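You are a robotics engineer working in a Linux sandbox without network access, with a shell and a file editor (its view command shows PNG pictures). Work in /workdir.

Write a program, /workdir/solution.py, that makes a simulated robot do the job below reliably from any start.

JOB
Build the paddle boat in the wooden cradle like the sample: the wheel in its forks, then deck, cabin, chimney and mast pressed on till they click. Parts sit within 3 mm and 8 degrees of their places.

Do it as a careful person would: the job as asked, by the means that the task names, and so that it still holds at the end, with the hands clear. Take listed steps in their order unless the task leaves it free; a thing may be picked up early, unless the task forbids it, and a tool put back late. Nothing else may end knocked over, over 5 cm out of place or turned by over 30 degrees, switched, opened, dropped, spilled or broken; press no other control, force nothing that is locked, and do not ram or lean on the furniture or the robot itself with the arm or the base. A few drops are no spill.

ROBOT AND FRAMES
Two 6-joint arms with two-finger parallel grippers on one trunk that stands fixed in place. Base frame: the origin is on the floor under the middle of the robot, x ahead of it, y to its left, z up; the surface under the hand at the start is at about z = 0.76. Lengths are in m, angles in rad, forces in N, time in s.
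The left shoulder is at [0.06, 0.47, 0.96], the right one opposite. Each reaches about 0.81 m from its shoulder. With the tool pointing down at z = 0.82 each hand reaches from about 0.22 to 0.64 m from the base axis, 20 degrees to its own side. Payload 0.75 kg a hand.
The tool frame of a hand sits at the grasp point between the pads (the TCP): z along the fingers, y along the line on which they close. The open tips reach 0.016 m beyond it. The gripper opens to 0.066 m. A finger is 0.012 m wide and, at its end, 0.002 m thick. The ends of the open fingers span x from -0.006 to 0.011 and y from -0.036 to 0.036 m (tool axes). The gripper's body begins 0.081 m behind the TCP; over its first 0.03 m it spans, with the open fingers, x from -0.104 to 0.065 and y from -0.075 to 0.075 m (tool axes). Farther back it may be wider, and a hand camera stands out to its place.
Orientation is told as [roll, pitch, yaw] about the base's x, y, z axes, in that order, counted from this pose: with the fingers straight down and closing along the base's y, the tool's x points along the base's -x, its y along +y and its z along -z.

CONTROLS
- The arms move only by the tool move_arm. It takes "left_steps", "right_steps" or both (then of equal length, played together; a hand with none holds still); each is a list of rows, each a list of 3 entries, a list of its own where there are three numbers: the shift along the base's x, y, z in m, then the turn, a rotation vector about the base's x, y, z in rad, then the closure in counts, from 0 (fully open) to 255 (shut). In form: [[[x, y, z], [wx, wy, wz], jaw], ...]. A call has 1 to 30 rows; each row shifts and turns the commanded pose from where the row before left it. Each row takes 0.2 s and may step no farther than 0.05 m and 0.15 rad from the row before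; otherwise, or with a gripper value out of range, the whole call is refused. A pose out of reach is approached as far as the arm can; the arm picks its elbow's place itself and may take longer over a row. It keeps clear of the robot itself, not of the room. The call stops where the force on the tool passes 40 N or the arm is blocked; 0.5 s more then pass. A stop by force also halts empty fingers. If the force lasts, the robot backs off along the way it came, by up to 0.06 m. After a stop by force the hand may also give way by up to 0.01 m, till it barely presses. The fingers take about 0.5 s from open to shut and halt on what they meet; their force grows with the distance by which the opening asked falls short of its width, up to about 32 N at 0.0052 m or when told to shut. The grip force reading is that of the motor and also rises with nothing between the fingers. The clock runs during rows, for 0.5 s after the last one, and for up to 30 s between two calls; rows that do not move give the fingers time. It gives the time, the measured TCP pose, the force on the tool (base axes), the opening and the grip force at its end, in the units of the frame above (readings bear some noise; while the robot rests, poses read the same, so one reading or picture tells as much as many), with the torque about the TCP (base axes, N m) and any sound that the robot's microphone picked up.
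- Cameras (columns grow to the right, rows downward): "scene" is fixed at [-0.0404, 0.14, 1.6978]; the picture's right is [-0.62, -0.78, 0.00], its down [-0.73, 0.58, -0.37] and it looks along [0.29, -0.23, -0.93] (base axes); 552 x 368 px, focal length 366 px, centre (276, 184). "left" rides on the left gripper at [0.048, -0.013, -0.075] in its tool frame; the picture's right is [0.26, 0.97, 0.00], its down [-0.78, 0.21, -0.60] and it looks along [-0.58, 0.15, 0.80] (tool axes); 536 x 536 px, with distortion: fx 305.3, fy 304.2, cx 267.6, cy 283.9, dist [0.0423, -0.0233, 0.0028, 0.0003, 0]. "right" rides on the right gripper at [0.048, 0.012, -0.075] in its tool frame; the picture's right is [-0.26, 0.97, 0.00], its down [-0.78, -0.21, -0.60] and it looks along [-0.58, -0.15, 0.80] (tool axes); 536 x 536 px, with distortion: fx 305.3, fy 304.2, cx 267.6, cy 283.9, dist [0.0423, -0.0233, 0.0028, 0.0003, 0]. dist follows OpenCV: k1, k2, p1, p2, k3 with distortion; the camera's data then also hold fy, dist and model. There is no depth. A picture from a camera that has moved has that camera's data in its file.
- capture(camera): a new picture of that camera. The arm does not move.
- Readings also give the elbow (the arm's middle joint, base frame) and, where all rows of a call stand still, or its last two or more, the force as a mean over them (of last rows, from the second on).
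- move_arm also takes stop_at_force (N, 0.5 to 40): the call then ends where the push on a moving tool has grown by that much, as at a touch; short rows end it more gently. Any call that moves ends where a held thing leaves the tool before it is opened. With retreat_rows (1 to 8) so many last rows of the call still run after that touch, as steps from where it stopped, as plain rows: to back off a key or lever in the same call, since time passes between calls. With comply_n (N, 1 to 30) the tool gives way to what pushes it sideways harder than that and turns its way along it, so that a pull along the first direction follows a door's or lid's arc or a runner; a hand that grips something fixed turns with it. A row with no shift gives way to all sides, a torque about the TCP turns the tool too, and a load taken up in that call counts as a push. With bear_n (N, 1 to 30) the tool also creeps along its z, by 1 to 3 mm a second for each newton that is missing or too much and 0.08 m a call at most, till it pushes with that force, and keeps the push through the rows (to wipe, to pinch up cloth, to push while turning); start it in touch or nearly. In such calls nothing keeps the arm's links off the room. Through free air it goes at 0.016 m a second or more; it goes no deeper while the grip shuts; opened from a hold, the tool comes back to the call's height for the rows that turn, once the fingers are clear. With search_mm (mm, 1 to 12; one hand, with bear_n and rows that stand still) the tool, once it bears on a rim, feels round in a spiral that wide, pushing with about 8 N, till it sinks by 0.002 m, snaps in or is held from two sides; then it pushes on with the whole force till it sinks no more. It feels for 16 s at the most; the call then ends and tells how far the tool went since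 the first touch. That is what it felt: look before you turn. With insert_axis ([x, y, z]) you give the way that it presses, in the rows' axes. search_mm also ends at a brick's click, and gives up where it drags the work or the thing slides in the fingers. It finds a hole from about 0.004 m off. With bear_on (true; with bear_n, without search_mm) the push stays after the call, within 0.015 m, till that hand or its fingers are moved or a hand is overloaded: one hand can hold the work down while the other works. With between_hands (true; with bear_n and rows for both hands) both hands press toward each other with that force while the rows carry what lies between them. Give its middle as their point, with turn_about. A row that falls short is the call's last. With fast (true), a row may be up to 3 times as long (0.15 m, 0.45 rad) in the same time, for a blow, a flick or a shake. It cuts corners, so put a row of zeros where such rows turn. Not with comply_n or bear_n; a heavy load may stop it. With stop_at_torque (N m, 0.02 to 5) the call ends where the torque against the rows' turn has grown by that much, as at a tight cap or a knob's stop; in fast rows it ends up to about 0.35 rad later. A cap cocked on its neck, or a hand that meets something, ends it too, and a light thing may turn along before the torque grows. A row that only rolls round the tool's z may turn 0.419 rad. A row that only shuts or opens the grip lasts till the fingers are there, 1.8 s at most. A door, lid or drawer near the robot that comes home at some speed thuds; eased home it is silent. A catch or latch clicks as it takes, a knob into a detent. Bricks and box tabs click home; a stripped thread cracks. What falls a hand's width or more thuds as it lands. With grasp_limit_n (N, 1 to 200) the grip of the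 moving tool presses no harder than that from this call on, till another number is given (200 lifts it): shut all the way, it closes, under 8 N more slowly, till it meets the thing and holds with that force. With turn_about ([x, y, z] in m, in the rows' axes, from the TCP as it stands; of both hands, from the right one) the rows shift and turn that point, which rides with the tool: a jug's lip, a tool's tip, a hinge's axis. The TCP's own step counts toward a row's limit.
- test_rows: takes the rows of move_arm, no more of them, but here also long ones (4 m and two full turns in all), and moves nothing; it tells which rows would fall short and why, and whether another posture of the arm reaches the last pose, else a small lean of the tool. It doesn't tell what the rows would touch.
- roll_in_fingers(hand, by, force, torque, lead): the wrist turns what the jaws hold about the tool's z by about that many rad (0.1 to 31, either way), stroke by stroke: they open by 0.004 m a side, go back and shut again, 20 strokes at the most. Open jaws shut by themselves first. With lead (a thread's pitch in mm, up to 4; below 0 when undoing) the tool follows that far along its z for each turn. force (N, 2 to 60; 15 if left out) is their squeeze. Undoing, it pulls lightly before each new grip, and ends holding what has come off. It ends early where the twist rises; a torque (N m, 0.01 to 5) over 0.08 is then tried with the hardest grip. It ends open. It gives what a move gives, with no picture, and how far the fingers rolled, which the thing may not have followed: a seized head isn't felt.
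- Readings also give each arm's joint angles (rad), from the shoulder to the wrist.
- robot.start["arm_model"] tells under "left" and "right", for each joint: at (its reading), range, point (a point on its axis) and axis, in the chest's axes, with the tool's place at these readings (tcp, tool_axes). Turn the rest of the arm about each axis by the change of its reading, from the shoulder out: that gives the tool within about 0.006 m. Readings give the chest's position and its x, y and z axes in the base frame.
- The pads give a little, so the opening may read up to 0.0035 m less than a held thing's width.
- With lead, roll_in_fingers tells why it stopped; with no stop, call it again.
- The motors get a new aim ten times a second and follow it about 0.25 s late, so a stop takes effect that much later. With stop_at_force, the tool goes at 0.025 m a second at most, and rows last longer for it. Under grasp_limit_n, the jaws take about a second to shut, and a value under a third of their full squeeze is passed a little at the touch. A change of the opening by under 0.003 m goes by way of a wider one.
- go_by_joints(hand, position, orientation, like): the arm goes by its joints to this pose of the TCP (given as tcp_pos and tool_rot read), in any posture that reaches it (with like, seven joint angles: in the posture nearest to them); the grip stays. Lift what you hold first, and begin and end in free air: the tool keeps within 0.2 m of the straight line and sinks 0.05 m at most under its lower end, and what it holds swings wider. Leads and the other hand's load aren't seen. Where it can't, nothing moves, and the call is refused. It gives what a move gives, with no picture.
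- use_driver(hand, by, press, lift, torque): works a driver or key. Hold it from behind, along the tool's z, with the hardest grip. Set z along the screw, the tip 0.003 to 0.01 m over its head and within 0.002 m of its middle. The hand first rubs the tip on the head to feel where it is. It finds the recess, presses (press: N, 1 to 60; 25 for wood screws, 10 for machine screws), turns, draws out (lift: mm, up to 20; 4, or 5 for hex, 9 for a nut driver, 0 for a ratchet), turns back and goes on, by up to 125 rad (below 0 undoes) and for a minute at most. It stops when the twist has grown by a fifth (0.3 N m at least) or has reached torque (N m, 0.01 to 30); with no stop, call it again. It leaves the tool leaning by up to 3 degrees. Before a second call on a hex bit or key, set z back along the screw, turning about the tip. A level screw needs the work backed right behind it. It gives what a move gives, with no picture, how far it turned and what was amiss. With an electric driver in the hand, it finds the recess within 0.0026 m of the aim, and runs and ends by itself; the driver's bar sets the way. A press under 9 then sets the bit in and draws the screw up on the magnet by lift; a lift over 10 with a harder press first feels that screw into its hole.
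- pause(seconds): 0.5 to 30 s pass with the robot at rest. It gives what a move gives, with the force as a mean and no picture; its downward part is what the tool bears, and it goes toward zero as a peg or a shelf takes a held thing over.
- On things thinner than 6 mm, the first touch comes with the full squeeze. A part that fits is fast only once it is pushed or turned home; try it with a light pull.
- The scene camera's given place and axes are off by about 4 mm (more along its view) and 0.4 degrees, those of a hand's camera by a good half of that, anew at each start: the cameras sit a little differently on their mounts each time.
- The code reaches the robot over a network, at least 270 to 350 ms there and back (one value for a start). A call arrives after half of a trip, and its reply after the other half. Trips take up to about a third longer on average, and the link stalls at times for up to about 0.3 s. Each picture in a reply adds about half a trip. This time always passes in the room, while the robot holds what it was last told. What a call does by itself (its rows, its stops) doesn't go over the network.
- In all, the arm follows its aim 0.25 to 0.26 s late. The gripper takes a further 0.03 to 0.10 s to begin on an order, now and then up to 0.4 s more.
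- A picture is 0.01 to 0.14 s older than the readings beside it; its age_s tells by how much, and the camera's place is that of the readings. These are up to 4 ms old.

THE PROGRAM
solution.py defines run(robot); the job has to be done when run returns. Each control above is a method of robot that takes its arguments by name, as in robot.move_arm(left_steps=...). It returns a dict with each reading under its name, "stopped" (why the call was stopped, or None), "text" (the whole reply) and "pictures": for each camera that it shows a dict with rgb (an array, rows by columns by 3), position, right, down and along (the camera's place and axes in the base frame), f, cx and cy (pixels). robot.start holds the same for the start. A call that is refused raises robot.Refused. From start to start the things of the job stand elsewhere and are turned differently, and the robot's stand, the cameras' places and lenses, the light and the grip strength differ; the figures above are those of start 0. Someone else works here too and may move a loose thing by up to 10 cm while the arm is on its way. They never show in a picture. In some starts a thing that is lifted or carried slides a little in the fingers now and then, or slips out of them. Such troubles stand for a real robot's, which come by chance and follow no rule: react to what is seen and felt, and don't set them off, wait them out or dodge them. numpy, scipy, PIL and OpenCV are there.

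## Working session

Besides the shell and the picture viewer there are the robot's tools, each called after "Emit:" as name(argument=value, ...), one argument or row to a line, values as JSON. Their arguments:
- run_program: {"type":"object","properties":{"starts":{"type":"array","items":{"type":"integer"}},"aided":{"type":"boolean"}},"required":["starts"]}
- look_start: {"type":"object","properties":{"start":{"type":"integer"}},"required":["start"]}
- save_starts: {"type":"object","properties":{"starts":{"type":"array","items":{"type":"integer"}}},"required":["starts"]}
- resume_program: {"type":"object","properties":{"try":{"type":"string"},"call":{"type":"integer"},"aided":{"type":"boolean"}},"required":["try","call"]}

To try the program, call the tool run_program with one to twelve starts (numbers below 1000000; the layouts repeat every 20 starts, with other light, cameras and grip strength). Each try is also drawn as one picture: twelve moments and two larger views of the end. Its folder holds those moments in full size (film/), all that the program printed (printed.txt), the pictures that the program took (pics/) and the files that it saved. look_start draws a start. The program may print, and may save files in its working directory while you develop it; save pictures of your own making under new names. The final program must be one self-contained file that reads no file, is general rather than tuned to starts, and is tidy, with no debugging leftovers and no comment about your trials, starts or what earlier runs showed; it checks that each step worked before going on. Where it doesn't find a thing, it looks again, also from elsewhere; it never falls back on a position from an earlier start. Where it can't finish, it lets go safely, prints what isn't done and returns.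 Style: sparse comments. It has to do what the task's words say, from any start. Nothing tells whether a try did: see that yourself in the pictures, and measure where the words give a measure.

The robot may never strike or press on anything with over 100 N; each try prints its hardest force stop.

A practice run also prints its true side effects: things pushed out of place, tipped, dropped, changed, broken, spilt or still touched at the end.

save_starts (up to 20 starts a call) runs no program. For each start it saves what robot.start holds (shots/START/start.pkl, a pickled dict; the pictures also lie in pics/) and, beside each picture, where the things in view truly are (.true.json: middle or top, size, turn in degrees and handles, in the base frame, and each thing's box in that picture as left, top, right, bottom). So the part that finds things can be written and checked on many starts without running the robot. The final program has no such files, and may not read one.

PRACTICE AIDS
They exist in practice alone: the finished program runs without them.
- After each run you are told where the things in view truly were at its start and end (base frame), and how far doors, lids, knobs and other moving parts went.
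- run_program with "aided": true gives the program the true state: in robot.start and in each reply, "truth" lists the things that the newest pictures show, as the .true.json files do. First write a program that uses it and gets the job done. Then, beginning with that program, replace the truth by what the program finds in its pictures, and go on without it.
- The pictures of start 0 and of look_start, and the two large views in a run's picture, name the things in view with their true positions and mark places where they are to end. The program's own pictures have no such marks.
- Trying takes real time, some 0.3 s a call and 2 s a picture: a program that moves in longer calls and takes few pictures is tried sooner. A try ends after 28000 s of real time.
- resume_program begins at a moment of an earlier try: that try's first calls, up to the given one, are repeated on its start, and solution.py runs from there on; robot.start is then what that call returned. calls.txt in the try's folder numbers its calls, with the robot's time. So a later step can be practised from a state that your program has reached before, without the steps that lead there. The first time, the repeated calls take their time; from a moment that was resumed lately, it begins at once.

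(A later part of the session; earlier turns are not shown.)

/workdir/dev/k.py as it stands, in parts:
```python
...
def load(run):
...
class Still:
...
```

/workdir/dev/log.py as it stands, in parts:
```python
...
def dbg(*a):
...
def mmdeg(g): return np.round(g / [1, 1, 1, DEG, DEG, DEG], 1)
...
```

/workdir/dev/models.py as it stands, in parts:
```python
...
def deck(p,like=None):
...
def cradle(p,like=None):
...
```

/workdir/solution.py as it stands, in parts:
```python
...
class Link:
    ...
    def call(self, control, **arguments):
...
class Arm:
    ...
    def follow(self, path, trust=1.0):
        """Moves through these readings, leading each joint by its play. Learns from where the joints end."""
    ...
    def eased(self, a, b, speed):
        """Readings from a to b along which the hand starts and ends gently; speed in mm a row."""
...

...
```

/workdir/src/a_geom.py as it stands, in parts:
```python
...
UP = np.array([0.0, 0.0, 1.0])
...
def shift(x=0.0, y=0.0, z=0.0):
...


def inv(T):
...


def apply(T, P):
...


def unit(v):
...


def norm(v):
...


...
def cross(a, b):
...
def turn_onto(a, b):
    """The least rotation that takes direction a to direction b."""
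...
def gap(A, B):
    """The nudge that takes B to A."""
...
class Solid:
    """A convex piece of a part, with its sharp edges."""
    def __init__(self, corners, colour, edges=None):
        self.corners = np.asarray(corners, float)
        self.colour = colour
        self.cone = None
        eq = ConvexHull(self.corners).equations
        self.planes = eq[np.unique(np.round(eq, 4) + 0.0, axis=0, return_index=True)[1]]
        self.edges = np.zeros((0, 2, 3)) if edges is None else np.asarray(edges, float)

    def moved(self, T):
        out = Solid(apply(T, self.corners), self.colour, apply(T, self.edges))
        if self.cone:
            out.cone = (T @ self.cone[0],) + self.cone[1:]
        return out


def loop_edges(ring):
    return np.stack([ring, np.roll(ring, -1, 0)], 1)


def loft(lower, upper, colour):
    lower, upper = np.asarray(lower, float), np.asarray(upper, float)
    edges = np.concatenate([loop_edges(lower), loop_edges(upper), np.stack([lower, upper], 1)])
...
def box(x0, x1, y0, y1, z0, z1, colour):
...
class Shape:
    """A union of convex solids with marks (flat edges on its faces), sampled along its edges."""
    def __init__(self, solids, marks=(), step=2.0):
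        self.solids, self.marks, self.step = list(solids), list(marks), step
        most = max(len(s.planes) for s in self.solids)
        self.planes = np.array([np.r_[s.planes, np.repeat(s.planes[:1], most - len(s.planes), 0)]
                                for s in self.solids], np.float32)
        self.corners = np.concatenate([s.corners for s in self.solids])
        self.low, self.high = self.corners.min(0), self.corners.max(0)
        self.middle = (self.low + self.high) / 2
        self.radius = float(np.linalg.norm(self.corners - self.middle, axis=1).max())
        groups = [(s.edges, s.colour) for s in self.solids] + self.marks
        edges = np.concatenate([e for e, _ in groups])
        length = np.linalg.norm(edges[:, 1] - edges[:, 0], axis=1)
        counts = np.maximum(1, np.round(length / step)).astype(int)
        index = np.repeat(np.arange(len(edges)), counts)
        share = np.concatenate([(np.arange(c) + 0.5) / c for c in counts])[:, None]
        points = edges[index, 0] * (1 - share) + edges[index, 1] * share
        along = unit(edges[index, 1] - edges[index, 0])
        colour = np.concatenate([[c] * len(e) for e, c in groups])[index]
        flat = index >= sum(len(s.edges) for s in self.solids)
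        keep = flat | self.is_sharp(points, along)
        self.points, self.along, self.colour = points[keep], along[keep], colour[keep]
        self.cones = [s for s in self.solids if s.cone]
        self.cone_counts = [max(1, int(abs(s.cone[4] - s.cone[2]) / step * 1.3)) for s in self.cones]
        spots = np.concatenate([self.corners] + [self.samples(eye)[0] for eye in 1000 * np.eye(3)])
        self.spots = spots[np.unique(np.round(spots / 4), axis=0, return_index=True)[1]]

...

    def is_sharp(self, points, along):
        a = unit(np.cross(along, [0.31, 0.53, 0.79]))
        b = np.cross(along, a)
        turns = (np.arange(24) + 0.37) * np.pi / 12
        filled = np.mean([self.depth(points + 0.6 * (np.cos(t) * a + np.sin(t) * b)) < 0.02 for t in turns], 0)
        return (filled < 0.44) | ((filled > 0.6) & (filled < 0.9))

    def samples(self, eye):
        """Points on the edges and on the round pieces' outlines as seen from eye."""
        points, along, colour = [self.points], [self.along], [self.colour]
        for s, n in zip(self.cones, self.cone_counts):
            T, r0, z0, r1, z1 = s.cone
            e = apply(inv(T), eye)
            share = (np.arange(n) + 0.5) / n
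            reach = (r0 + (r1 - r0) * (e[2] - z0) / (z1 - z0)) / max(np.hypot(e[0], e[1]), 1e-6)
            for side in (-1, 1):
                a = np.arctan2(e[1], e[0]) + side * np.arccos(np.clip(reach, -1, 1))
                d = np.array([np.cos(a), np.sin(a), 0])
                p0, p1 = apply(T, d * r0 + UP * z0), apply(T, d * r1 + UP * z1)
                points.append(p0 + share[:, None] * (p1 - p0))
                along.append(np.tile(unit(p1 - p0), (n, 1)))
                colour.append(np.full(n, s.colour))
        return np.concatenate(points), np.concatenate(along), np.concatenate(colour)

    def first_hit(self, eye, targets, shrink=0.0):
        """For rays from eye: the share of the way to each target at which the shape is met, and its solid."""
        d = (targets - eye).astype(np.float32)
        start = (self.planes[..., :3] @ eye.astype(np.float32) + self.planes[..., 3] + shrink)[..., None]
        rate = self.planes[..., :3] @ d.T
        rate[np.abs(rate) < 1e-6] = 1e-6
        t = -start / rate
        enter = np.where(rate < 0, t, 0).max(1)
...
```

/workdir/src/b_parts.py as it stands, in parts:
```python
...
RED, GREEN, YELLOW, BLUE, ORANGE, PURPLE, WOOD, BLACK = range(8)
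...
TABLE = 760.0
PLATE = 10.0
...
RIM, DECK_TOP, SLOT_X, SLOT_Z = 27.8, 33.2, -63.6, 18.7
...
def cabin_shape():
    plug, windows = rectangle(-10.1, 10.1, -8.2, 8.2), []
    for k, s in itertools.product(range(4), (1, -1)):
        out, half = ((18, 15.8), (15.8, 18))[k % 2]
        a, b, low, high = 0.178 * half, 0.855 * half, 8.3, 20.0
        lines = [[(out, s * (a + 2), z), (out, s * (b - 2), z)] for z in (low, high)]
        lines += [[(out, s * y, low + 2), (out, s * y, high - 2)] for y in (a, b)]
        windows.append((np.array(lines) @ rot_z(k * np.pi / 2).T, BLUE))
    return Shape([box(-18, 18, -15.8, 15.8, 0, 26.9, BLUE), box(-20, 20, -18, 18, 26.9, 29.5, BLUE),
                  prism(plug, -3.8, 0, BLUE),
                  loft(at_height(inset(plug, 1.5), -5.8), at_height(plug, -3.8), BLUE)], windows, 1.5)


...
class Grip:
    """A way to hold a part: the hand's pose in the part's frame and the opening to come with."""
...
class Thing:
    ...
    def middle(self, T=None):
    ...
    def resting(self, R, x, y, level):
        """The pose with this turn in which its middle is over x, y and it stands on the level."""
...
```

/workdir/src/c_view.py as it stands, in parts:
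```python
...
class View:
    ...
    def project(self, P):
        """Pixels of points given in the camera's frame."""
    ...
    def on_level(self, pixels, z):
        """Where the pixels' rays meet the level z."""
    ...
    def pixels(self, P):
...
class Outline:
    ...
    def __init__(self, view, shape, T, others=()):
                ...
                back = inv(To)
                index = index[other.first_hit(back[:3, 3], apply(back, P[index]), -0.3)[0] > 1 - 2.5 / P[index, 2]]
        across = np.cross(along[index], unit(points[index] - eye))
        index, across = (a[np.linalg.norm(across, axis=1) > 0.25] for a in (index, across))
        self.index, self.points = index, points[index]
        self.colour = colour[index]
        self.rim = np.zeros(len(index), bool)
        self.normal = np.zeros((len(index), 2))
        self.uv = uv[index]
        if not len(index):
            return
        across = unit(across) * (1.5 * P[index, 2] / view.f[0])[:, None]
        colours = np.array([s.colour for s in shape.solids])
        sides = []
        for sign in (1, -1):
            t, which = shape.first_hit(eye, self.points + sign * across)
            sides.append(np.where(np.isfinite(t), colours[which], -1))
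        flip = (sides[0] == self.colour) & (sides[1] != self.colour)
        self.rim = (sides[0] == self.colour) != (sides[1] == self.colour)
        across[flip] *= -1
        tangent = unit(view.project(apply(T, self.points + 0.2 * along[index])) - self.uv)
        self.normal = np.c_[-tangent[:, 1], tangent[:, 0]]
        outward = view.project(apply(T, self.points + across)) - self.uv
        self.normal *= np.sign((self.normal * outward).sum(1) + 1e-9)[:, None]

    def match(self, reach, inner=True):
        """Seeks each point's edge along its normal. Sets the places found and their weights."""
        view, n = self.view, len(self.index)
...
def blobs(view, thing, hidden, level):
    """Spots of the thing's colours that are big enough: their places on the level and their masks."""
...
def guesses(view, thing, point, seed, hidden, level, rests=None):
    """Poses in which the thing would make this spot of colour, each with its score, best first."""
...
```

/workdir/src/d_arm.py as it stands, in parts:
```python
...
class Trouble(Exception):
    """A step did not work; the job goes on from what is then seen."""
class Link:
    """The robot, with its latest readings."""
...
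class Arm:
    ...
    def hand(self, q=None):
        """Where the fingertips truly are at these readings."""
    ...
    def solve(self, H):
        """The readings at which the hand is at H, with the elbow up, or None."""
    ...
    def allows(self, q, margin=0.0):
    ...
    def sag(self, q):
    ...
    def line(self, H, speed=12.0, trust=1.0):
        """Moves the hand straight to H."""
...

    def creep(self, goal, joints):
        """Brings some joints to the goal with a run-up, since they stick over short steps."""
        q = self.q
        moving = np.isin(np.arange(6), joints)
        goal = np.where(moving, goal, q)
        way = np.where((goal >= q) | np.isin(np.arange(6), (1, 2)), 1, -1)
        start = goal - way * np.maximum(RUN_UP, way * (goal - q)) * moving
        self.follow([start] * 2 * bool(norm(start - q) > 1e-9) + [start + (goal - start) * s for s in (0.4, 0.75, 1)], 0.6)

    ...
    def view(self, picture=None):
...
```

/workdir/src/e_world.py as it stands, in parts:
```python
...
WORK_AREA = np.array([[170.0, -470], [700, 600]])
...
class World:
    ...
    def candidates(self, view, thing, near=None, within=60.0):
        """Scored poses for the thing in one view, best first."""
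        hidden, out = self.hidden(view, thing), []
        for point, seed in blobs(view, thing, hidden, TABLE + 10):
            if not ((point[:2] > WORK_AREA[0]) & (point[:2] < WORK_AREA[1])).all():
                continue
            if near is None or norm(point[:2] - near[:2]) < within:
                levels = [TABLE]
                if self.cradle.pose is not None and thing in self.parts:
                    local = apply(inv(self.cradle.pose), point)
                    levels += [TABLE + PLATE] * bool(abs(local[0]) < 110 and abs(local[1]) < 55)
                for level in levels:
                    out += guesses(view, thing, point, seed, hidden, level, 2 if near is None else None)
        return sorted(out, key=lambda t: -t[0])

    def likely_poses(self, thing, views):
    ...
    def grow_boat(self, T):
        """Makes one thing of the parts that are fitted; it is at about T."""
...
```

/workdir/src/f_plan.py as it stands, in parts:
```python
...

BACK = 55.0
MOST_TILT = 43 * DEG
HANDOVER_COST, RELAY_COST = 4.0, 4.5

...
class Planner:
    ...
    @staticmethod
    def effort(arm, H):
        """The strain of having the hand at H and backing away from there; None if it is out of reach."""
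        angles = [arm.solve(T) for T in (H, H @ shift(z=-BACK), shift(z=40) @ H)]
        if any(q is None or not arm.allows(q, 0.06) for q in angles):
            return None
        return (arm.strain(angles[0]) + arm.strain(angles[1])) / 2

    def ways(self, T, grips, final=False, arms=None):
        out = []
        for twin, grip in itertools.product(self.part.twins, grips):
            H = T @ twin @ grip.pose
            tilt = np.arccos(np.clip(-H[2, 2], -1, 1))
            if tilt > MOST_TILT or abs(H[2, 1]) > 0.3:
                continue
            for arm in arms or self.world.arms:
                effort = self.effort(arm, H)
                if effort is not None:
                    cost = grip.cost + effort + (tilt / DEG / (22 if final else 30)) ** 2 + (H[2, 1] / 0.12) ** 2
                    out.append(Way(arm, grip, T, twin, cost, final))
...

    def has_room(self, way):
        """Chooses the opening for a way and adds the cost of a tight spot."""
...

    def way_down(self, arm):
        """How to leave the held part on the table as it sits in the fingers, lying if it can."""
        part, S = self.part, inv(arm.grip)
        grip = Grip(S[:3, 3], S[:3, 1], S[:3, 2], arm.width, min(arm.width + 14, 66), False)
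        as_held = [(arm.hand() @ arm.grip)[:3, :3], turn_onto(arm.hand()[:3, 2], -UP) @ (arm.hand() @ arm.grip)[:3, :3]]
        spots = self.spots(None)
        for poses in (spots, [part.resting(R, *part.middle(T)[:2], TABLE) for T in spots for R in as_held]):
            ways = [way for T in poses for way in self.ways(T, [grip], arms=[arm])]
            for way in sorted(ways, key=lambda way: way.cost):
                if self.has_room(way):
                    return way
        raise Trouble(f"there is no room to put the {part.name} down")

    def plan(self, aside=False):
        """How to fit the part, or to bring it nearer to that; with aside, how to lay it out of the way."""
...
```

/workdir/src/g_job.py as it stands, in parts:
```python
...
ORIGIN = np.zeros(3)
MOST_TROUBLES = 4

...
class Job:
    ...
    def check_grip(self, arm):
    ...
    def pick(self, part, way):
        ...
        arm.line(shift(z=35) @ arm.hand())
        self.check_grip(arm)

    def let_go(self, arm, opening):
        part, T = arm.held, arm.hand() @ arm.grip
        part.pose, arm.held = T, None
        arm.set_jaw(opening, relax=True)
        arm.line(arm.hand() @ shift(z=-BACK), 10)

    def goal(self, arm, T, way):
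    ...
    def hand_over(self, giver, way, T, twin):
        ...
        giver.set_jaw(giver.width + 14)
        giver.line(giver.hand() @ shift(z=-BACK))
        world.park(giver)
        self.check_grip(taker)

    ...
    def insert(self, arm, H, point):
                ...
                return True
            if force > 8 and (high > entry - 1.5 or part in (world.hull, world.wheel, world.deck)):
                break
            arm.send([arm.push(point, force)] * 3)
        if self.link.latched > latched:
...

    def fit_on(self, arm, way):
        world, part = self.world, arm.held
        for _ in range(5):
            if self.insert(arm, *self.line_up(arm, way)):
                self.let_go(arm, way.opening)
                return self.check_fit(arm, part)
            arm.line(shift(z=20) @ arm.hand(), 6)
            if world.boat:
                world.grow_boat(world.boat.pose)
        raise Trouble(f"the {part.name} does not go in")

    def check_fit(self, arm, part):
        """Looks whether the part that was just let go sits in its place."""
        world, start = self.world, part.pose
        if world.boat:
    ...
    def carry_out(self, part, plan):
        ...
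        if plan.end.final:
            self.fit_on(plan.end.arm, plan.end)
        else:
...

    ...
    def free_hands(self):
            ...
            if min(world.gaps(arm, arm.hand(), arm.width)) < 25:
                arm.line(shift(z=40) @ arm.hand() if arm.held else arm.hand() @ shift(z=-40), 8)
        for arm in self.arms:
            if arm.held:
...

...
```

```bash
cd /workdir; python - <<'E'
def edit(path,*pairs):
    s=open(path).read()
    for a,b in pairs:
        assert s.count(a)==1,(path,a,s.count(a))
        s=s.replace(a,b)
    open(path,'w').write(s)
open('dev/ed.py','w').write('''def edit(path,*pairs):
    path='/workdir/src/'+path; s=open(path).read()
    for a,b in pairs:
        assert s.count(a)==1,(path,a,s.count(a))
        s=s.replace(a,b)
    open(path,'w').write(s)
def between(path,a,b,new):
    path='/workdir/src/'+path; s=open(path).read(); i=s.index(a); j=s.index(b,i) if b else len(s)
    open(path,'w').write(s[:i]+new+s[j:])
''')
edit('src/a_geom.py',
('''        self.cone = None
''','''        self.cone, self.bevel = None, 0.0
'''),
('''        out = Solid(apply(T, self.corners), self.colour, apply(T, self.edges))
''','''        out = rounded(Solid(apply(T, self.corners), self.colour, apply(T, self.edges)), self.bevel)
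'''),
('''def loop_edges(ring):''','''def rounded(solid, radius):
    solid.bevel = radius
    return solid


def loop_edges(ring):'''),
('''            out.cone = (T @ self.cone[0],) + self.cone[1:]
        return out
''','''            out.cone = (T @ self.cone[0],) + self.cone[1:]
        return out

    def bulges(self, points):
        """For points on the edges: the way to each from the axis of its rounding."""
        depth, normals = points @ self.planes[:, :3].T + self.planes[:, 3], self.planes[:, :3]
        a = normals[depth.argmax(1)]
        b = normals[np.where(a @ normals.T < 0.9, depth, -1e6).argmax(1)]
        return self.bevel * (a + b) / np.maximum(1 + (a * b).sum(1), 0.3)[:, None]
'''),
('''        flat = index >= sum(len(s.edges) for s in self.solids)
        keep = flat | self.is_sharp(points, along)
        self.points, self.along, self.colour = points[keep], along[keep], colour[keep]
''','''        owner = np.repeat(np.arange(len(groups)), [len(e) for e, _ in groups])[index]
        filled = self.filled(points, along)
        keep = (owner >= len(self.solids)) | (filled < 0.44) | ((filled > 0.6) & (filled < 0.9))
        bulge, bevel = np.zeros_like(points), np.zeros(len(points))
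        for k, s in enumerate(self.solids):
            own = (owner == k) & (filled < 0.44)
            bulge[own], bevel[own] = s.bulges(points[own]), s.bevel
        self.points, self.along, self.colour, self.bulge, self.bevel = (
            a[keep] for a in (points, along, colour, bulge, bevel))
'''),
('''    def is_sharp(self, points, along):
''','''    def filled(self, points, along):
        """The share of a small ring round each edge point that lies within the shape."""
'''),
('''        filled = np.mean([self.depth(points + 0.6 * (np.cos(t) * a + np.sin(t) * b)) < 0.02 for t in turns], 0)
        return (filled < 0.44) | ((filled > 0.6) & (filled < 0.9))
''','''        return np.mean([self.depth(points + 0.6 * (np.cos(t) * a + np.sin(t) * b)) < 0.02 for t in turns], 0)
'''),
('''        return np.concatenate(points), np.concatenate(along), np.concatenate(colour)
''','''        return np.concatenate(points), np.concatenate(along), np.concatenate(colour)

    def rounding(self, eye, count):
        """How the rounding of the edges shifts the samples' outline as seen from eye."""
        across = unit(np.cross(self.along, self.points - eye))
        out = (self.bulge * across).sum(1)
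        shifts = -across * (np.sign(out) * np.maximum(np.abs(out) - self.bevel, 0))[:, None]
        return np.r_[shifts, np.zeros((count - len(shifts), 3))]
'''))
edit('src/c_view.py',
('''        self.uv = uv[index]
        if not len(index):
            return
''','''        self.uv = uv[index]
        if not len(index):
            return
'''),
('''        self.normal *= np.sign((self.normal * outward).sum(1) + 1e-9)[:, None]
''','''        self.normal *= np.sign((self.normal * outward).sum(1) + 1e-9)[:, None]
        self.points += shape.rounding(eye, len(points))[index]
        self.uv = view.project(apply(T, self.points))
'''))
edit('src/b_parts.py',
('''    return Shape([box(-18, 18, -15.8, 15.8, 0, 26.9, BLUE), box(-20, 20, -18, 18, 26.9, 29.5, BLUE),
''','''    return Shape([rounded(box(-18, 18, -15.8, 15.8, 0, 26.9, BLUE), 0.8),
                  rounded(box(-20, 20, -18, 18, 26.9, 29.5, BLUE), 0.8),
'''))
edit('src/d_arm.py',
('''    def creep(self, goal, joints):''','''    def back_off(self, by, speed=10.0):
        """Draws the hand back along its fingers, or as nearly so as the arm can."""
        here = self.hand()
        inward = unit(self.shoulder - here[:3, 3]) * (1, 1, 0)
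        ways = [unit(way + k * inward) for k in (0, 0.3, 1) for way in (-here[:3, 2], UP)]
        ends = [shift(*(by * way)) @ here for way in ways]
        self.line(next((H for H in ends if self.solve(H) is not None), ends[0]), speed)

    def creep(self, goal, joints):'''))
edit('src/e_world.py',
('''        for point, seed in blobs(view, thing, hidden, TABLE + 10):
            if not ((point[:2] > WORK_AREA[0]) & (point[:2] < WORK_AREA[1])).all():
                continue
            if near is None or norm(point[:2] - near[:2]) < within:
                levels = [TABLE]
                if self.cradle.pose is not None and thing in self.parts:
                    local = apply(inv(self.cradle.pose), point)
                    levels += [TABLE + PLATE] * bool(abs(local[0]) < 110 and abs(local[1]) < 55)
                for level in levels:
                    out += guesses(view, thing, point, seed, hidden, level, 2 if near is None else None)
        return sorted(out, key=lambda t: -t[0])
''','''        for spot, seed in blobs(view, thing, hidden, TABLE + 10):
            for level, under in self.levels(thing):
                point = view.on_level([view.pixels(spot)], level + 10)[0]
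                if not ((point[:2] > WORK_AREA[0]) & (point[:2] < WORK_AREA[1])).all():
                    continue
                if under and (np.abs(apply(inv(under.pose), point) - under.shape.middle)
                              > under.shape.high - under.shape.middle + 14)[:2].any():
                    continue
                if near is None or norm(point[:2] - near[:2]) < within:
                    out += guesses(view, thing, point, seed, hidden, level, 2 if near is None else None)
        return sorted(out, key=lambda t: -t[0])

    def levels(self, thing):
        """The heights on which a thing may lie, each with what it would lie on."""
        out = [(TABLE, None)]
        if thing in self.parts and self.cradle.pose is not None:
            out.append((TABLE + PLATE, self.cradle))
            if self.boat:
                out.append((TABLE + PLATE + (DECK_TOP if self.deck.in_place else RIM), self.boat))
        return out
'''))
edit('src/f_plan.py',
("not arm.allows(q, 0.06)","not arm.allows(q, SPARE)"),
("BACK = 55.0\n","BACK = 55.0\nSPARE = np.array([0.06, 0.06, 0.22, 0.1, 0.07, 0.12])\n"),
('''    def effort(arm, H):''','''    def effort(arm, H, spare=SPARE):'''),
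("not arm.allows(q, SPARE)","not arm.allows(q, spare)"),
("def ways(self, T, grips, final=False, arms=None):","def ways(self, T, grips, final=False, holder=None):"),
("            for arm in arms or self.world.arms:\n                effort = self.effort(arm, H)","            for arm in [holder] if holder else self.world.arms:\n                effort = self.effort(arm, H, 0.03 if holder else SPARE)"),
('''    def way_down(self, arm):
        """How to leave the held part on the table as it sits in the fingers, lying if it can."""
        part, S = self.part, inv(arm.grip)
        grip = Grip(S[:3, 3], S[:3, 1], S[:3, 2], arm.width, min(arm.width + 14, 66), False)
        as_held = [(arm.hand() @ arm.grip)[:3, :3], turn_onto(arm.hand()[:3, 2], -UP) @ (arm.hand() @ arm.grip)[:3, :3]]
        spots = self.spots(None)
        for poses in (spots, [part.resting(R, *part.middle(T)[:2], TABLE) for T in spots for R in as_held]):
            ways = [way for T in poses for way in self.ways(T, [grip], arms=[arm])]
            for way in sorted(ways, key=lambda way: way.cost):
                if self.has_room(way):
                    return way
        raise Trouble(f"there is no room to put the {part.name} down")
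''','''    def way_as_held(self, arm, poses, final=False):
        """The best way to leave the held part at one of these poses as it sits in the fingers, or None."""
        S = inv(arm.grip)
        grip = Grip(S[:3, 3], S[:3, 1], S[:3, 2], arm.width, min(arm.width + 14, 66), False)
        ways = sorted((way for T in poses for way in self.ways(T, [grip], final, arm)), key=lambda way: way.cost)
        return min(itertools.islice(filter(self.has_room, ways), 12), key=lambda way: way.cost, default=None)

    def way_down(self, arm):
        """How to leave the held part on the table, lying if it can."""
        part, spots = self.part, self.spots(None)
        hanging = turn_onto(arm.hand()[:3, 2], -UP) @ (arm.hand() @ arm.grip)[:3, :3]
        way = (self.way_as_held(arm, spots)
               or self.way_as_held(arm, [part.resting(hanging, *part.middle(T)[:2], TABLE) for T in spots]))
        if way is None:
            raise Trouble(f"there is no room to put the {part.name} down")
        return way
'''))
edit('src/g_job.py',
("        arm.line(arm.hand() @ shift(z=-BACK), 10)\n","        arm.back_off(BACK)\n"),
("        giver.line(giver.hand() @ shift(z=-BACK))\n","        giver.back_off(BACK)\n"),
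("                arm.line(shift(z=40) @ arm.hand() if arm.held else arm.hand() @ shift(z=-40), 8)\n","                arm.back_off(40)\n"),
('''    def fit_on(self, arm, way):
        world, part = self.world, arm.held
        for _ in range(5):
''','''    def fit_on(self, arm):
        world, part = self.world, arm.held
        for _ in range(5):
            way = Planner(world, part).way_as_held(arm, [world.home(part)], True)
            if way is None:
                raise Trouble(f"the {part.name} cannot be fitted as it sits in the fingers")
'''),
("self.fit_on(plan.end.arm, plan.end)","self.fit_on(plan.end.arm)"),
('''            if force > 8 and (high > entry - 1.5 or part in (world.hull, world.wheel, world.deck)):
                break
''','''            if force > 17 or (force > 8 and (high > entry - 1.5 or part in (world.hull, world.wheel, world.deck))):
                break
'''),
('''        self.check_grip(arm)
        dbg("  seen", mmdeg(gap(arm.hand() @ arm.grip, world.home(part))))
        return (part.middle(arm.hand() @ arm.grip) - part.middle(world.home(part)))[2] < entry - 1.7
''','''        if world.boat:
            world.grow_boat(world.boat.pose)
        base = self.base(self.check_grip(arm))
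        home = world.home(part) if base is None else base @ part.home
        dbg("  seen", mmdeg(gap(arm.hand() @ arm.grip, home)))
        return (part.middle(arm.hand() @ arm.grip) - part.middle(home))[2] < entry - 1.7
'''),
('''            arm.line(shift(z=20) @ arm.hand(), 6)
            if world.boat:
                world.grow_boat(world.boat.pose)
''','''            arm.line(shift(z=20) @ arm.hand(), 6)
'''))
E
sed -i 's/^MOST_TROUBLES = 4/MOST_TROUBLES = 2/' src/g_job.py; sh dev/mk.sh
```

```text
(no output)
```

Emit:
run_program(
  starts=[7,12],
)

```text
start 7: the program ran to its end; ended at 305 s after 137 calls; force stops 0; side effects: none; picture: runs/016_start7/film.png
truly, at the start (base frame, m): red hull middle [0.475, 0.382, 0.774], turned 8.0 degrees; green paddle wheel middle [0.342, 0.257, 0.779], turned -90.0 degrees; yellow deck middle [0.327, -0.102, 0.766], turned -95.0 degrees; blue cabin middle [0.441, 0.058, 0.778], turned 80.0 degrees; orange chimney middle [0.43, -0.008, 0.782], turned -51.0 degrees; purple mast middle [0.432, -0.181, 0.764], turned -58.0 degrees; glued sample boat middle [0.502, 0.176, 0.817], turned -90.0 degrees; kitchen scale tare button middle [0.519, -0.155, 0.779], slid to -0.0 (shut 0.0, open 0.002); marker pen middle [0.555, 0.2, 0.769], turned -78.0 degrees; kitchen scale middle [0.605, -0.1, 0.769], turned -90.0 degrees; olive towel middle [0.695, 0.3, 0.781]; sealer timer middle [0.727, -0.016, 0.79], turned to -51.4 degrees (shut -120.0, open 120.0)
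truly, at the end (base frame, m): red hull middle [0.375, 0.114, 0.784], turned -90.0 degrees; green paddle wheel middle [0.377, 0.177, 0.791], turned -91.0 degrees; yellow deck middle [0.375, 0.114, 0.799], turned -90.0 degrees; blue cabin middle [0.441, 0.058, 0.778], turned 80.0 degrees; orange chimney middle [0.43, -0.008, 0.782], turned -51.0 degrees; purple mast middle [0.432, -0.181, 0.764], turned -58.0 degrees; glued sample boat middle [0.502, 0.176, 0.817], turned -90.0 degrees; marker pen middle [0.555, 0.2, 0.769], turned -78.0 degrees; kitchen scale tare button middle [0.519, -0.155, 0.779], slid to -0.0 (shut 0.0, open 0.002); kitchen scale middle [0.605, -0.1, 0.769], turned -90.0 degrees; sealer timer middle [0.727, -0.016, 0.79], turned to -51.4 degrees (shut -120.0, open 120.0); olive towel middle [0.695, 0.3, 0.781]
truly, parts that move: kitchen scale tare button slides from 0 (shut) to 2 (open) mm: -0 at the start, -0 to -0 on the way, -0 at the end; sealer timer turns from -120 (shut) to 120 (open) degrees: -51.4 at the start, -51.4 to -51.4 on the way, -51.4 at the end; sealer arm turns from -20 (shut) to 0 (open) degrees: -20 at the start, -20 to -20 on the way, -20 at the end
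[42/19] hull left left True 0.0
[50/21]   at grip 0 [ 0.3  0.2 -0.6  0.5  0.3  0.2]
[57/24]   look 6.45
[59/25]   look 1.09
[60/25]   down [ 0.2 -1.7  0.7] [-2.5, 3.4, 5.6] 4
[65/27]   hull sits [ 0.6  0.  -0.8 -0.6 -0.1 -0.2] 0.91 latched 0
[69/29] wheel left left True 0.0
[76/31]   at grip 0 [ 1.7  0.2  0.9  0.3 -0.2 -0.4]
[79/32]   grip changed [ 0.3  1.6 -0.6 -0.6 -0.2 -0. ]
[81/33]   look 6.38
[87/34]   look 1.16
[88/34]   down [-0.4 -0.7 -0.8] [0.7, -0.6, 5.2] 4
[93/36]   wheel sits [   0.5    0.4   -0.4  127.3 -127.    -0.3] 0.79 latched 0
[98/38] deck left left True 2.2
[108/40]   at grip 1 [-0.7  0.3 -0.8  0.   0.2 -0.4]
[111/41]   grip changed [ 0.7  0.9  0.9 -0.1 -0.1 -0.3]
[115/43]   look 6.79
[118/44]   look 1.54
[125/45]   look 1.63
[128/46]   look 0.92
[129/46]   down [ 0.9 -0.2  4.2] [-8.1, 8.0, 9.4] 4
[130/46]   down [ 0.4 -0.1  3.2] [-2.5, 1.4, -0.3] 8
[131/46]   down [0.8 0.  4. ] [-0.9, 1.6, 4.3] 12
[132/47]   seen [ 0.6 -0.1  4.   0.3  0.4 -0.4]
[137/49]   deck sits [-0.1 -0.2  2.3 -0.1 -0.2  0. ] 0.86 latched 0
Traceback (most recent call last):
  File "solution.py", line 2168, in run
    _run(Recorder(robot))
    ~~~~^^^^^^^^^^^^^^^^^
  File "solution.py", line 2130, in run
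    Job(robot).build()
    ~~~~~~~~~~~~~~~~^^
  File "solution.py", line 2117, in build
    if troubles > MOST_TROUBLES or not self.step():
                                       ~~~~~~~~~^^
  File "solution.py", line 2080, in step
    self.latch()
    ~~~~~~~~~~^^
  File "solution.py", line 2060, in latch
    self.thumb(part)
    ~~~~~~~~~~^^^^^^
  File "solution.py", line 2031, in thumb
    world, firm = self.world, fineness(0.6 if part is world.mast else 1.2, 2.5, 5)
                                                      ^^^^^
UnboundLocalError: cannot access local variable 'world' where it is not associated with a value
calls 137 pictures 49 real 210 cpu 39

start 12: the program ran to its end; ended at 672 s after 323 calls; force stops 0; side effects: none; picture: runs/016_start12/film.png
truly, at the start (base frame, m): red hull middle [0.366, 0.369, 0.774], turned 59.0 degrees; green paddle wheel middle [0.418, 0.155, 0.779], turned -100.0 degrees; yellow deck middle [0.323, -0.216, 0.766], turned -95.0 degrees; blue cabin middle [0.419, -0.281, 0.778], turned -9.0 degrees; orange chimney middle [0.401, -0.119, 0.782], turned 38.0 degrees; purple mast middle [0.283, -0.044, 0.764], turned -166.0 degrees; glued sample boat middle [0.502, 0.076, 0.817], turned -90.0 degrees; kitchen scale tare button middle [0.519, -0.255, 0.779], slid to -0.0 (shut 0.0, open 0.002); marker pen middle [0.555, 0.1, 0.769], turned -78.0 degrees; kitchen scale middle [0.605, -0.2, 0.769], turned -90.0 degrees; olive towel middle [0.695, 0.199, 0.781]
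truly, at the end (base frame, m): red hull middle [0.375, 0.013, 0.784], turned -90.0 degrees; green paddle wheel middle [0.373, 0.077, 0.791], turned -89.0 degrees; yellow deck middle [0.375, 0.013, 0.798], turned -90.0 degrees; blue cabin middle [0.375, 0.003, 0.816], turned 90.0 degrees; orange chimney middle [0.374, 0.039, 0.82], turned 37.0 degrees; purple mast middle [0.282, -0.044, 0.764], turned -164.0 degrees; kitchen scale tare button middle [0.519, -0.255, 0.779], slid to -0.0 (shut 0.0, open 0.002); kitchen scale middle [0.605, -0.2, 0.769], turned -90.0 degrees; glued sample boat middle [0.502, 0.076, 0.817], turned -90.0 degrees
truly, parts that move: kitchen scale tare button slides from 0 (shut) to 2 (open) mm: -0 at the start, -0 to -0 on the way, -0 at the end; sealer timer turns from -120 (shut) to 120 (open) degrees: -51.4 at the start, -51.4 to -51.4 on the way, -51.4 at the end; sealer arm turns from -20 (shut) to 0 (open) degrees: -20 at the start, -20 to -20 on the way, -20 at the end; tool cupboard door turns from 0 (shut) to 108 (open) degrees: 0 at the start, 0 to 0 on the way, 0 at the end
ched 0
[66/27] wheel left left True 0.0
[77/29]   at grip 2 [ 1.2 -0.7 -0.4  0.4 -0.5 -0.3]
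[80/30]   grip changed [ 0.5  1.5 -0.5 -0.8  0.6 -0.2]
[82/31]   look 8.06
[86/32]   look 1.95
[96/33]   look 1.41
[97/33]   down [ 0.2 -0.6 -2.6] [-11.1, 14.5, 4.5] 4
[102/35]   wheel sits [  0.6  -1.2  -0.2   1.1   0.3 -92.9] 0.79 latched 0
[107/37] deck right right True 0.6
[116/39]   at grip 1 [-1.5 -0.9  0.6 -0.3  0.3  0.3]
[119/40]   grip changed [ 0.4  0.9 -0.3 -0.9 -0.  -0.4]
[123/42]   look 9.51
[128/43]   look 1.11
[129/43]   down [0.3 2.4 2.6] [0.3, 1.1, 5.1] 4
[130/43]   heard snap
[130/43]   down [-0.4  2.8  2.6] [-0.1, 0.8, 1.0] 8
[135/45]   deck sits [-0.4 -1.   0.3  0.2  2.1  1.1] 0.94 latched 1
[139/47] cabin right right True 0.3
[148/49]   at grip 2 [ 3.   1.  -0.1  0.5 -0.1 -0.7]
[151/50]   grip changed [-0.5  1.3  0.1  0.2 -0.2  0.9]
[153/51]   look 11.07
[156/52]   look 2.13
[166/53]   look 3.79
[176/54]   look 3.0
[183/55]   look 1.81
[186/55]   down [1.8 2.8 4.5] [-10.3, -18.5, 2.6] 4
[187/55]   down [1.8 4.5 4.8] [2.3, 4.5, 1.2] 8
[188/55]   down [2.1 5.  4.5] [-4.4, -9.7, 1.6] 12
[189/56]   seen [0.6 5.3 5.2 1.6 0.8 0.1]
[192/57]   look 10.36
[200/58]   look 2.17
[207/59]   look 2.41
[214/60]   look 0.93
[215/60]   down [ 0.3 -0.2  4. ] [-7.2, -10.9, 1.8] 4
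[216/60]   down [ 0.5 -0.7  4.6] [3.7, 4.5, -0.8] 8
[217/60]   down [-1.7 -0.5  1.9] [4.7, 9.8, 0.9] 12
[218/60]   heard snap
[218/60]   down [-2.7  0.2  1. ] [-2.3, -5.7, 0.4] 17
[223/62]   cabin sits [-0.9  0.8  0.3  2.8  2.2 -0.2] 0.88 latched 2
[227/64] chimney right right True 0.3
[237/66]   at grip 3 [-1.1 -1.5 -1.6 -0.5  0.7  0.6]
[240/67]   grip changed [-0.9 -0.8 -0.2 -0.1  0.5  0.2]
[240/67] TROUBLE
there is no free way for the hand
[250/69] chimney right right True 0.3
[259/71]   at grip 0 [ 1.2  1.8 -0.9  0.1  0.2  0.1]
[262/72] TROUBLE
there is no free way for the hand
[273/74] chimney left left True 0.0
[282/76]   at grip 1 [ 2.3 -1.2 -0.  -0.4 -0.5  0. ]
[285/77]   grip changed [-0.8  0.7  0.5  2.1 -0.1  0.4]
[287/78]   look 14.59
[295/79]   grip changed [ 0.5 -0.4 -1.5  0.3 -0.9 -0.3]
[295/79]   look 3.16
[298/80]   look 1.67
[300/81]   look 1.22
[301/81]   heard snap
[301/81]   down [-0.4  0.3  0.9] [-3.2, 4.4, 7.4] 4
[306/83]   chimney sits [ 0.1  0.2 -0.3 -0.1  0.2 61.1] 0.88 latched 3
[311/85] mast left right True 6.5
[319/87]   at grip 1 [ 2.1 -2.6  1.  -0.3 -0.1  0.5]
[320/87] TROUBLE
the fingers missed the mast
Not fitted: mast
calls 323 pictures 87 real 479 cpu 64
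```

```bash
cd /workdir/dev; cat > m4.py <<'E'
from k import *
L=pickle.load(open(glob.glob(f'/workdir/runs/{sys.argv[1]}*')[0]+'/log.pkl','rb')); link=Link(Still(L)); A={s:Arm(link,s) for s in('left','right')}
lo,hi=map(int,sys.argv[2:4])
f=lambda x:' '.join(f'{1000*v:4.0f}' for v in x)
for n in L['notes']:
    if n['kind']!='send' or not lo<=n['at']<=hi: continue
    a=A[n['side']]; aims=np.array(n['aims']); r=L['log'][n['at']-1][2]
    print(n['at'],n['side'][0],len(aims),'moved',f(n['q']-n['q0']),'| aim',f(aims[-1]-n['aim0']),'| lead',f(aims[-1]-n['q']-a.sag(n['q'])),'|',r[n['side']+'_force'],r[n['side']+'_ft_torque'])
print(n['q'])
E
python m4.py 016_start12 152 192
```

```text
152 r 20 moved  516  583 -1159  -18  637 -1218 | aim  521  612 -1163  -15  630 -1218 | lead    3   20  -10    1   -4    3 | [-12.7, -20.3, -0.3] [-0.21, 0.22, -0.04]
154 r 6 moved   -1  -49  131    2 -133   -5 | aim    2  -43  125   -3 -117    6 | lead    6   24  -13   -7   13    8 | [5.1, 7.3, 2.9] [-0.18, 0.21, -0.02]
155 r 6 moved    0    0    0    3    0    0 | aim   -4  -21    1   11   -8   -5 | lead    0   -0   -0    4   -5    0 | [-3.5, -5.8, -2.9] [-0.02, -0.08, 0.0]
157 r 6 moved    0   -2   -7    4    0    2 | aim    0   -0   -0    3   -2    4 | lead    0    2    7    2   -6    2 | [0.2, -1.2, -0.5] [-0.3, 0.08, 0.02]
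158 r 6 moved    0    0   -9    3    0    1 | aim    0   -2   -7   -2   11   -3 | lead    0    0    9   -3    6   -1 | [4.5, 6.7, -0.8] [0.22, -0.25, 0.04]
159 r 6 moved    0    0  -15    4   20   -3 | aim    0   -0   -8   -3   10   -4 | lead    0    0   15  -10   -6   -2 | [-2.2, -3.7, -0.2] [0.21, 0.01, -0.05]
160 r 6 moved    0    0   -9   -9    5    3 | aim    0   -0  -11   -5    8    7 | lead    0    0    9   -1    3    1 | [7.8, 12.3, 0.7] [0.17, -0.01, 0.04]
161 r 6 moved    0    0    2    4    3   -1 | aim    0   -0   -8    6    7   -7 | lead    0    0   -2   -0    7   -3 | [1.5, 3.7, -0.7] [-0.03, -0.07, -0.04]
162 r 6 moved    0   -2   -6   -2   11    0 | aim    0    0    2   -6    1    3 | lead    0    2    6   -3   -5    0 | [-9.7, -14.5, -3.2] [0.28, -0.08, -0.03]
163 r 6 moved    0    0  -19   -4    5    0 | aim    0   -2   -6    3   -6    0 | lead    0    0   19    4  -12    0 | [2.5, 3.6, 1.1] [-0.18, 0.21, -0.02]
164 r 6 moved    0    0    0    4    2    0 | aim    0   -0  -12    3   18    0 | lead    0    0    0    2    9    0 | [9.4, 15.0, 1.5] [-0.29, 0.1, -0.03]
165 r 6 moved    0    0   -1   -4    1    0 | aim    0    0    0   -2    3    0 | lead    0    0    1    4    8    0 | [0.6, 0.1, -1.5] [0.17, -0.22, -0.03]
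167 r 6 moved    0    0   -6    0   16    1 | aim    0    0   -1    1    6    5 | lead    0    0    6    4   -5    4 | [-10.1, -16.9, -3.5] [0.17, -0.25, 0.06]
168 r 6 moved    1    0    2   -5  -12    0 | aim    0   -0   -6    1   -6   -3 | lead   -1    0   -2    9    6    0 | [0.7, 2.0, -0.3] [-0.16, 0.01, 0.07]
169 r 6 moved    0    0    5    9    0    0 | aim    1    0    2    1   10    5 | lead    0   -0   -5   -3   11    5 | [9.2, 14.8, 1.1] [-0.04, -0.08, 0.03]
170 r 6 moved    0    0    4   -5    7    6 | aim    0    0    5   -8    0    1 | lead    0   -0   -4   -3   -1   -1 | [0.1, 0.6, -0.9] [0.16, 0.01, 0.0]
171 r 6 moved    0    0    0   -2    2    5 | aim    0    0    4    2  -12   -8 | lead    0   -0   -0    2  -12  -12 | [-5.9, -9.3, -1.7] [-0.19, 0.24, -0.02]
172 r 6 moved    0    0   -5   -4   -4  -11 | aim    0   -0   -0    2   -5   -5 | lead    0    0    5    8   -8   -1 | [-8.9, -13.7, -2.0] [-0.29, 0.08, -0.01]
173 r 6 moved    2    0   -6    4   -2   -1 | aim    0   -0   -5    3    1    7 | lead   -2    0    6    4   -2    6 | [-9.9, -16.4, -2.9] [0.2, -0.23, 0.03]
174 r 6 moved    0    0    0    0   -1    5 | aim    2   -0   -6   -9   12    4 | lead    0    0    0   -6   10    4 | [3.5, 5.6, -0.2] [0.18, -0.03, 0.03]
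175 r 6 moved    2    0   -3   -4   10    2 | aim    0   -0   -0   -2    4   -3 | lead   -2    0    3   -2    0   -2 | [-7.6, -11.9, -2.7] [0.3, -0.06, -0.01]
177 r 6 moved    7    4   71  -12  -73    7 | aim    9   11   91  -17  -83   13 | lead   -0    7   23   -7   -8    4 | [3.7, 5.3, 3.9] [-0.22, 0.21, -0.03]
178 r 6 moved    0    0    9   -7    2    1 | aim   -1  -14  -14  -10   18    5 | lead    0   -0   -9   -7   10    7 | [5.4, 8.5, -1.7] [0.11, 0.04, -0.02]
179 r 6 moved    0    0    9  -10    1    6 | aim    0    0    8   -3   -6    3 | lead    0   -0   -9    3   -1    2 | [2.4, 4.2, -1.6] [0.02, 0.09, 0.02]
180 r 6 moved    0    0    0    1  -10   -2 | aim    0    0    8    8  -12   -7 | lead    0    0    0    6   -3   -2 | [-3.6, -4.9, -2.1] [0.12, -0.14, -0.05]
181 r 6 moved    2   -2    5    0    0    3 | aim    0   -0   -0    2    3    6 | lead   -2    2   -5    6   -0    1 | [-5.8, -9.6, -2.6] [0.15, -0.17, 0.04]
182 r 6 moved    0    0    4    0   -5    2 | aim    2   -2    5   -8   -7    2 | lead    0   -0   -4   -4   -2    2 | [5.9, 11.3, -1.3] [-0.19, 0.24, -0.01]
184 r 6 moved  -18  -10   -2   41   22  -38 | aim  -17   13  -12   46   30  -42 | lead    1   23  -14    2    5   -1 | [-3.8, -5.1, 2.0] [0.01, -0.1, 0.01]
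185 r 6 moved    0    0   -9    7  -12   -2 | aim    1  -20    1    8  -25   -4 | lead    0    0    9    3   -9   -4 | [-8.9, -14.1, -1.1] [-0.06, -0.08, 0.0]
186 r 7 moved    0   17   -9    1   -5    0 | aim    0   40   -8    1   -2   -1 | lead    0   24    9    2   -3   -4 | [-10.3, -18.5, 2.6] [-0.05, 0.01, 0.01]
187 r 3 moved    0    0   -1    4   -5    0 | aim    0  -14   -4   -2    3    4 | lead    0    9    6   -4    5   -0 | [2.3, 4.5, 1.2] [-0.28, 0.08, -0.01]
188 r 3 moved    0    0    1    0   -4    0 | aim    0    9    4    4   -5   -0 | lead    0   18    8   -0    4   -0 | [-4.4, -9.7, 1.6] [0.14, -0.2, -0.01]
190 r 5 moved    2  -12  -40    0   46    0 | aim   -0  -55  -47   -1   50    4 | lead   -2  -25    1   -1    7    4 | [-2.8, -3.3, -6.6] [0.17, -0.22, 0.01]
191 r 2 moved    5   -7   25  -21   10    7 | aim   10   -9   44  -30    3   14 | lead    3  -21   12  -10   -4   10 | [15.1, 20.6, -2.0] [0.05, 0.07, 0.03]
[ 0.28 -0.34  2.08  0.05  1.35 -0.23]
```

```bash
cd /workdir/dev; python - <<'E'
import pickle,glob
L=pickle.load(open(glob.glob('/workdir/runs/016_start12')[0]+'/log.pkl','rb'))
print(L['log'][158][2]['right_joint angles'], L['log'][158][1])
E
cat > /tmp/x7.py <<'E'
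def run(robot):
    link = Link(robot); arm = Arm(link, 'right')
    f = lambda x: ' '.join(f'{1000*v:4.0f}' for v in x)
    for q0 in (np.array([0.83, 0.9, 0.75, 0.0, 1.55, -0.7]), np.array([0.5, 0.1, 1.6, 0.0, 1.45, -0.7])):
        arm.follow(arm.eased(arm.q, q0, 30))
        def show(tag, r): print(tag, round(r['t'], 1), f(arm.q - q0), r['right_force'], r['right_ft_torque'], r['right_tcp_pos'])
        for k in range(5): show('pause', link.call('pause', seconds=0.5))
        for k in range(6): show('zero1', link.call('move_arm', right_steps=[[[0, 0, 0], [0, 0, 0], 0]]))
        for k in range(4): show('zero6', link.call('move_arm', right_steps=[[[0, 0, 0], [0, 0, 0], 0]] * 6))
        for k in range(8): show('tiny ', link.call('move_arm', right_steps=[[[0, 0, 0], [0, 0, 1e-4 * (-1) ** k], 0]]))
        for k in range(3): show('pause', link.call('pause', seconds=0.5))
E
cd ..; cat src/*.py > solution.py; echo "def dbg(*a): pass" >> solution.py; cat /tmp/x7.py >> solution.py
```

```text
[1.004, 0.939, 0.0, 0.777, -0.012, 1.381, -0.548] {'right_steps': [[[-0.0003742637853540032, 0.003587213314742456, 0.002608183534566251], [0.017551501652205904, 0.0036574792645036993, -0.015772619146634664], 255], [[0.0, 0.0, 0.0], [-1.5115031886597121e-15, -2.390808231763287e-18, 1.384275573629957e-18], 255], [[0.0006080988010323267, -0.002198959759041827, -0.00011221317564877609], [-0.011678983857832417, -0.003790364634258836, 0.011751970920565099], 255], [[0.0001676763834265671, -0.0010323971847901133, -5.27875537404725e-05], [-0.005440181123529669, -0.0010892172868032246, 0.004559696577727846], 255], [[0.00012031322472410011, -0.0007377168391710427, -3.4315154063733646e-05], [-0.003888458023406401, -0.0007657204767709574, 0.0032490929982202763], 255], [[0.0, 0.0, 0.0], [1.232590520722697e-15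, 4.001769590853283e-19, -1.2172732499989117e-18], 255]]}
```

Emit:
run_program(
  starts=[12],
)

```text
start 12: the program ran to its end; ended at 73 s after 54 calls; force stops 0; side effects: none; picture: runs/017_start12/film.png
truly, at the start (base frame, m): red hull middle [0.366, 0.369, 0.774], turned 59.0 degrees; green paddle wheel middle [0.418, 0.155, 0.779], turned -100.0 degrees; yellow deck middle [0.323, -0.216, 0.766], turned -95.0 degrees; blue cabin middle [0.419, -0.281, 0.778], turned -9.0 degrees; orange chimney middle [0.401, -0.119, 0.782], turned 38.0 degrees; purple mast middle [0.283, -0.044, 0.764], turned -166.0 degrees; glued sample boat middle [0.502, 0.076, 0.817], turned -90.0 degrees; kitchen scale tare button middle [0.519, -0.255, 0.779], slid to -0.0 (shut 0.0, open 0.002); marker pen middle [0.555, 0.1, 0.769], turned -78.0 degrees; kitchen scale middle [0.605, -0.2, 0.769], turned -90.0 degrees; olive towel middle [0.695, 0.199, 0.781]
truly, at the end (base frame, m): red hull middle [0.366, 0.369, 0.774], turned 59.0 degrees; green paddle wheel middle [0.418, 0.155, 0.779], turned -100.0 degrees; yellow deck middle [0.323, -0.216, 0.766], turned -95.0 degrees; blue cabin middle [0.419, -0.281, 0.778], turned -9.0 degrees; orange chimney middle [0.401, -0.119, 0.782], turned 38.0 degrees; purple mast middle [0.283, -0.044, 0.764], turned -166.0 degrees; kitchen scale tare button middle [0.519, -0.255, 0.779], slid to -0.0 (shut 0.0, open 0.002); glued sample boat middle [0.502, 0.076, 0.817], turned -90.0 degrees; kitchen scale middle [0.605, -0.2, 0.769], turned -90.0 degrees; marker pen middle [0.555, 0.1, 0.769], turned -78.0 degrees; sealer timer middle [0.727, -0.117, 0.79], turned to -51.4 degrees (shut -120.0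, open 120.0); olive towel middle [0.695, 0.199, 0.781]
truly, parts that move: kitchen scale tare button slides from 0 (shut) to 2 (open) mm: -0 at the start, -0 to -0 on the way, -0 at the end; sealer timer turns from -120 (shut) to 120 (open) degrees: -51.4 at the start, -51.4 to -51.4 on the way, -51.4 at the end; sealer arm turns from -20 (shut) to 0 (open) degrees: -20 at the start, -20 to -20 on the way, -20 at the end
2, 1.9] [0.01, 0.14, 0.01] [0.3975, -0.2845, 1.0156]
pause 44.2   -1   -1   -5    3    7    0 [8.4, 5.3, 2.3] [0.02, 0.14, -0.02] [0.3974, -0.2848, 1.0155]
pause 45.5   -1   -1   -5    3    7    0 [8.5, 5.7, 1.6] [0.01, 0.11, 0.01] [0.3973, -0.2849, 1.0155]
pause 46.8   -1   -1   -3    3    6    0 [7.7, 4.9, 0.9] [-0.03, 0.12, 0.0] [0.3972, -0.2851, 1.0155]
zero1 47.8   -1   -1   -3    3    6    0 [7.3, 4.6, -0.1] [0.02, 0.11, 0.01] [0.3971, -0.2852, 1.0156]
zero1 48.8   -1   -2   -3    3    6    0 [7.4, 5.1, 1.9] [0.01, 0.08, 0.03] [0.3971, -0.2853, 1.0156]
zero1 49.8   -1   -2   -3    3    6    0 [6.7, 4.5, 0.1] [0.02, 0.09, 0.0] [0.3971, -0.2854, 1.0156]
zero1 50.9   -1   -2   -3    3    6    0 [6.5, 3.7, 0.1] [0.02, 0.08, 0.0] [0.3971, -0.2854, 1.0157]
zero1 51.9   -1   -2   -3    3    6    0 [5.6, 3.8, 0.5] [0.06, 0.06, 0.0] [0.3971, -0.2855, 1.0157]
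zero1 52.9   -1   -4   -1    3    6    0 [6.4, 3.3, 0.5] [0.04, 0.08, -0.02] [0.397, -0.2856, 1.0158]
zero6 55.0   -1   -4   -1    3    6    0 [5.3, 2.8, -0.2] [0.07, 0.07, -0.01] [0.397, -0.2857, 1.016]
zero6 57.0   -1   -4   -1    3    6    0 [4.8, 3.4, 0.2] [0.05, 0.05, 0.02] [0.397, -0.2856, 1.0164]
zero6 59.0   -1   -6   -1    3    6    0 [5.0, 3.4, 0.5] [0.01, 0.06, 0.03] [0.397, -0.2857, 1.0165]
zero6 61.0   -1   -6   -1    3    6    0 [3.7, 2.7, -0.1] [0.0, 0.01, 0.0] [0.397, -0.2858, 1.0167]
tiny  62.0   -1   -6   -1    3    6    0 [4.0, 3.0, -0.6] [-0.01, 0.03, 0.0] [0.3969, -0.2858, 1.0168]
tiny  63.0   -1   -6   -1    3    6    0 [3.7, 2.8, 0.2] [0.0, 0.06, 0.02] [0.3969, -0.2858, 1.0169]
tiny  64.1   -3   -7   -1    3    6    0 [7.5, 4.4, 1.9] [-0.09, 0.17, -0.01] [0.3967, -0.2862, 1.0169]
tiny  65.1   -3   -7    0    3    6    0 [5.5, 1.6, 1.2] [0.0, 0.08, 0.0] [0.3966, -0.2863, 1.0168]
tiny  66.1   -3   -7    0    3    6    0 [4.4, 1.6, 0.4] [0.0, 0.07, 0.03] [0.3966, -0.2863, 1.0169]
tiny  67.1   -3   -7    0    3    4    0 [9.0, 5.4, 3.3] [-0.11, 0.25, 0.02] [0.3967, -0.2862, 1.0169]
tiny  68.2   -3   -7    0    3    4    0 [9.7, 5.1, 3.4] [-0.13, 0.26, -0.04] [0.3966, -0.2863, 1.0168]
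tiny  69.2   -3   -7    2    3    4    0 [3.1, 2.7, 0.6] [0.04, 0.0, -0.01] [0.3965, -0.2864, 1.0168]
pause 70.5   -3   -9    2    3    4    0 [4.6, 2.4, -0.2] [0.01, 0.0, 0.02] [0.3965, -0.2864, 1.0169]
pause 71.8   -3   -9    2    3    4    0 [3.5, 1.9, 1.2] [0.03, -0.02, -0.01] [0.3964, -0.2864, 1.017]
pause 73.1   -3   -9    2    3    4    0 [4.6, 1.7, -0.2] [0.04, 0.03, 0.02] [0.3964, -0.2865, 1.0171]
```

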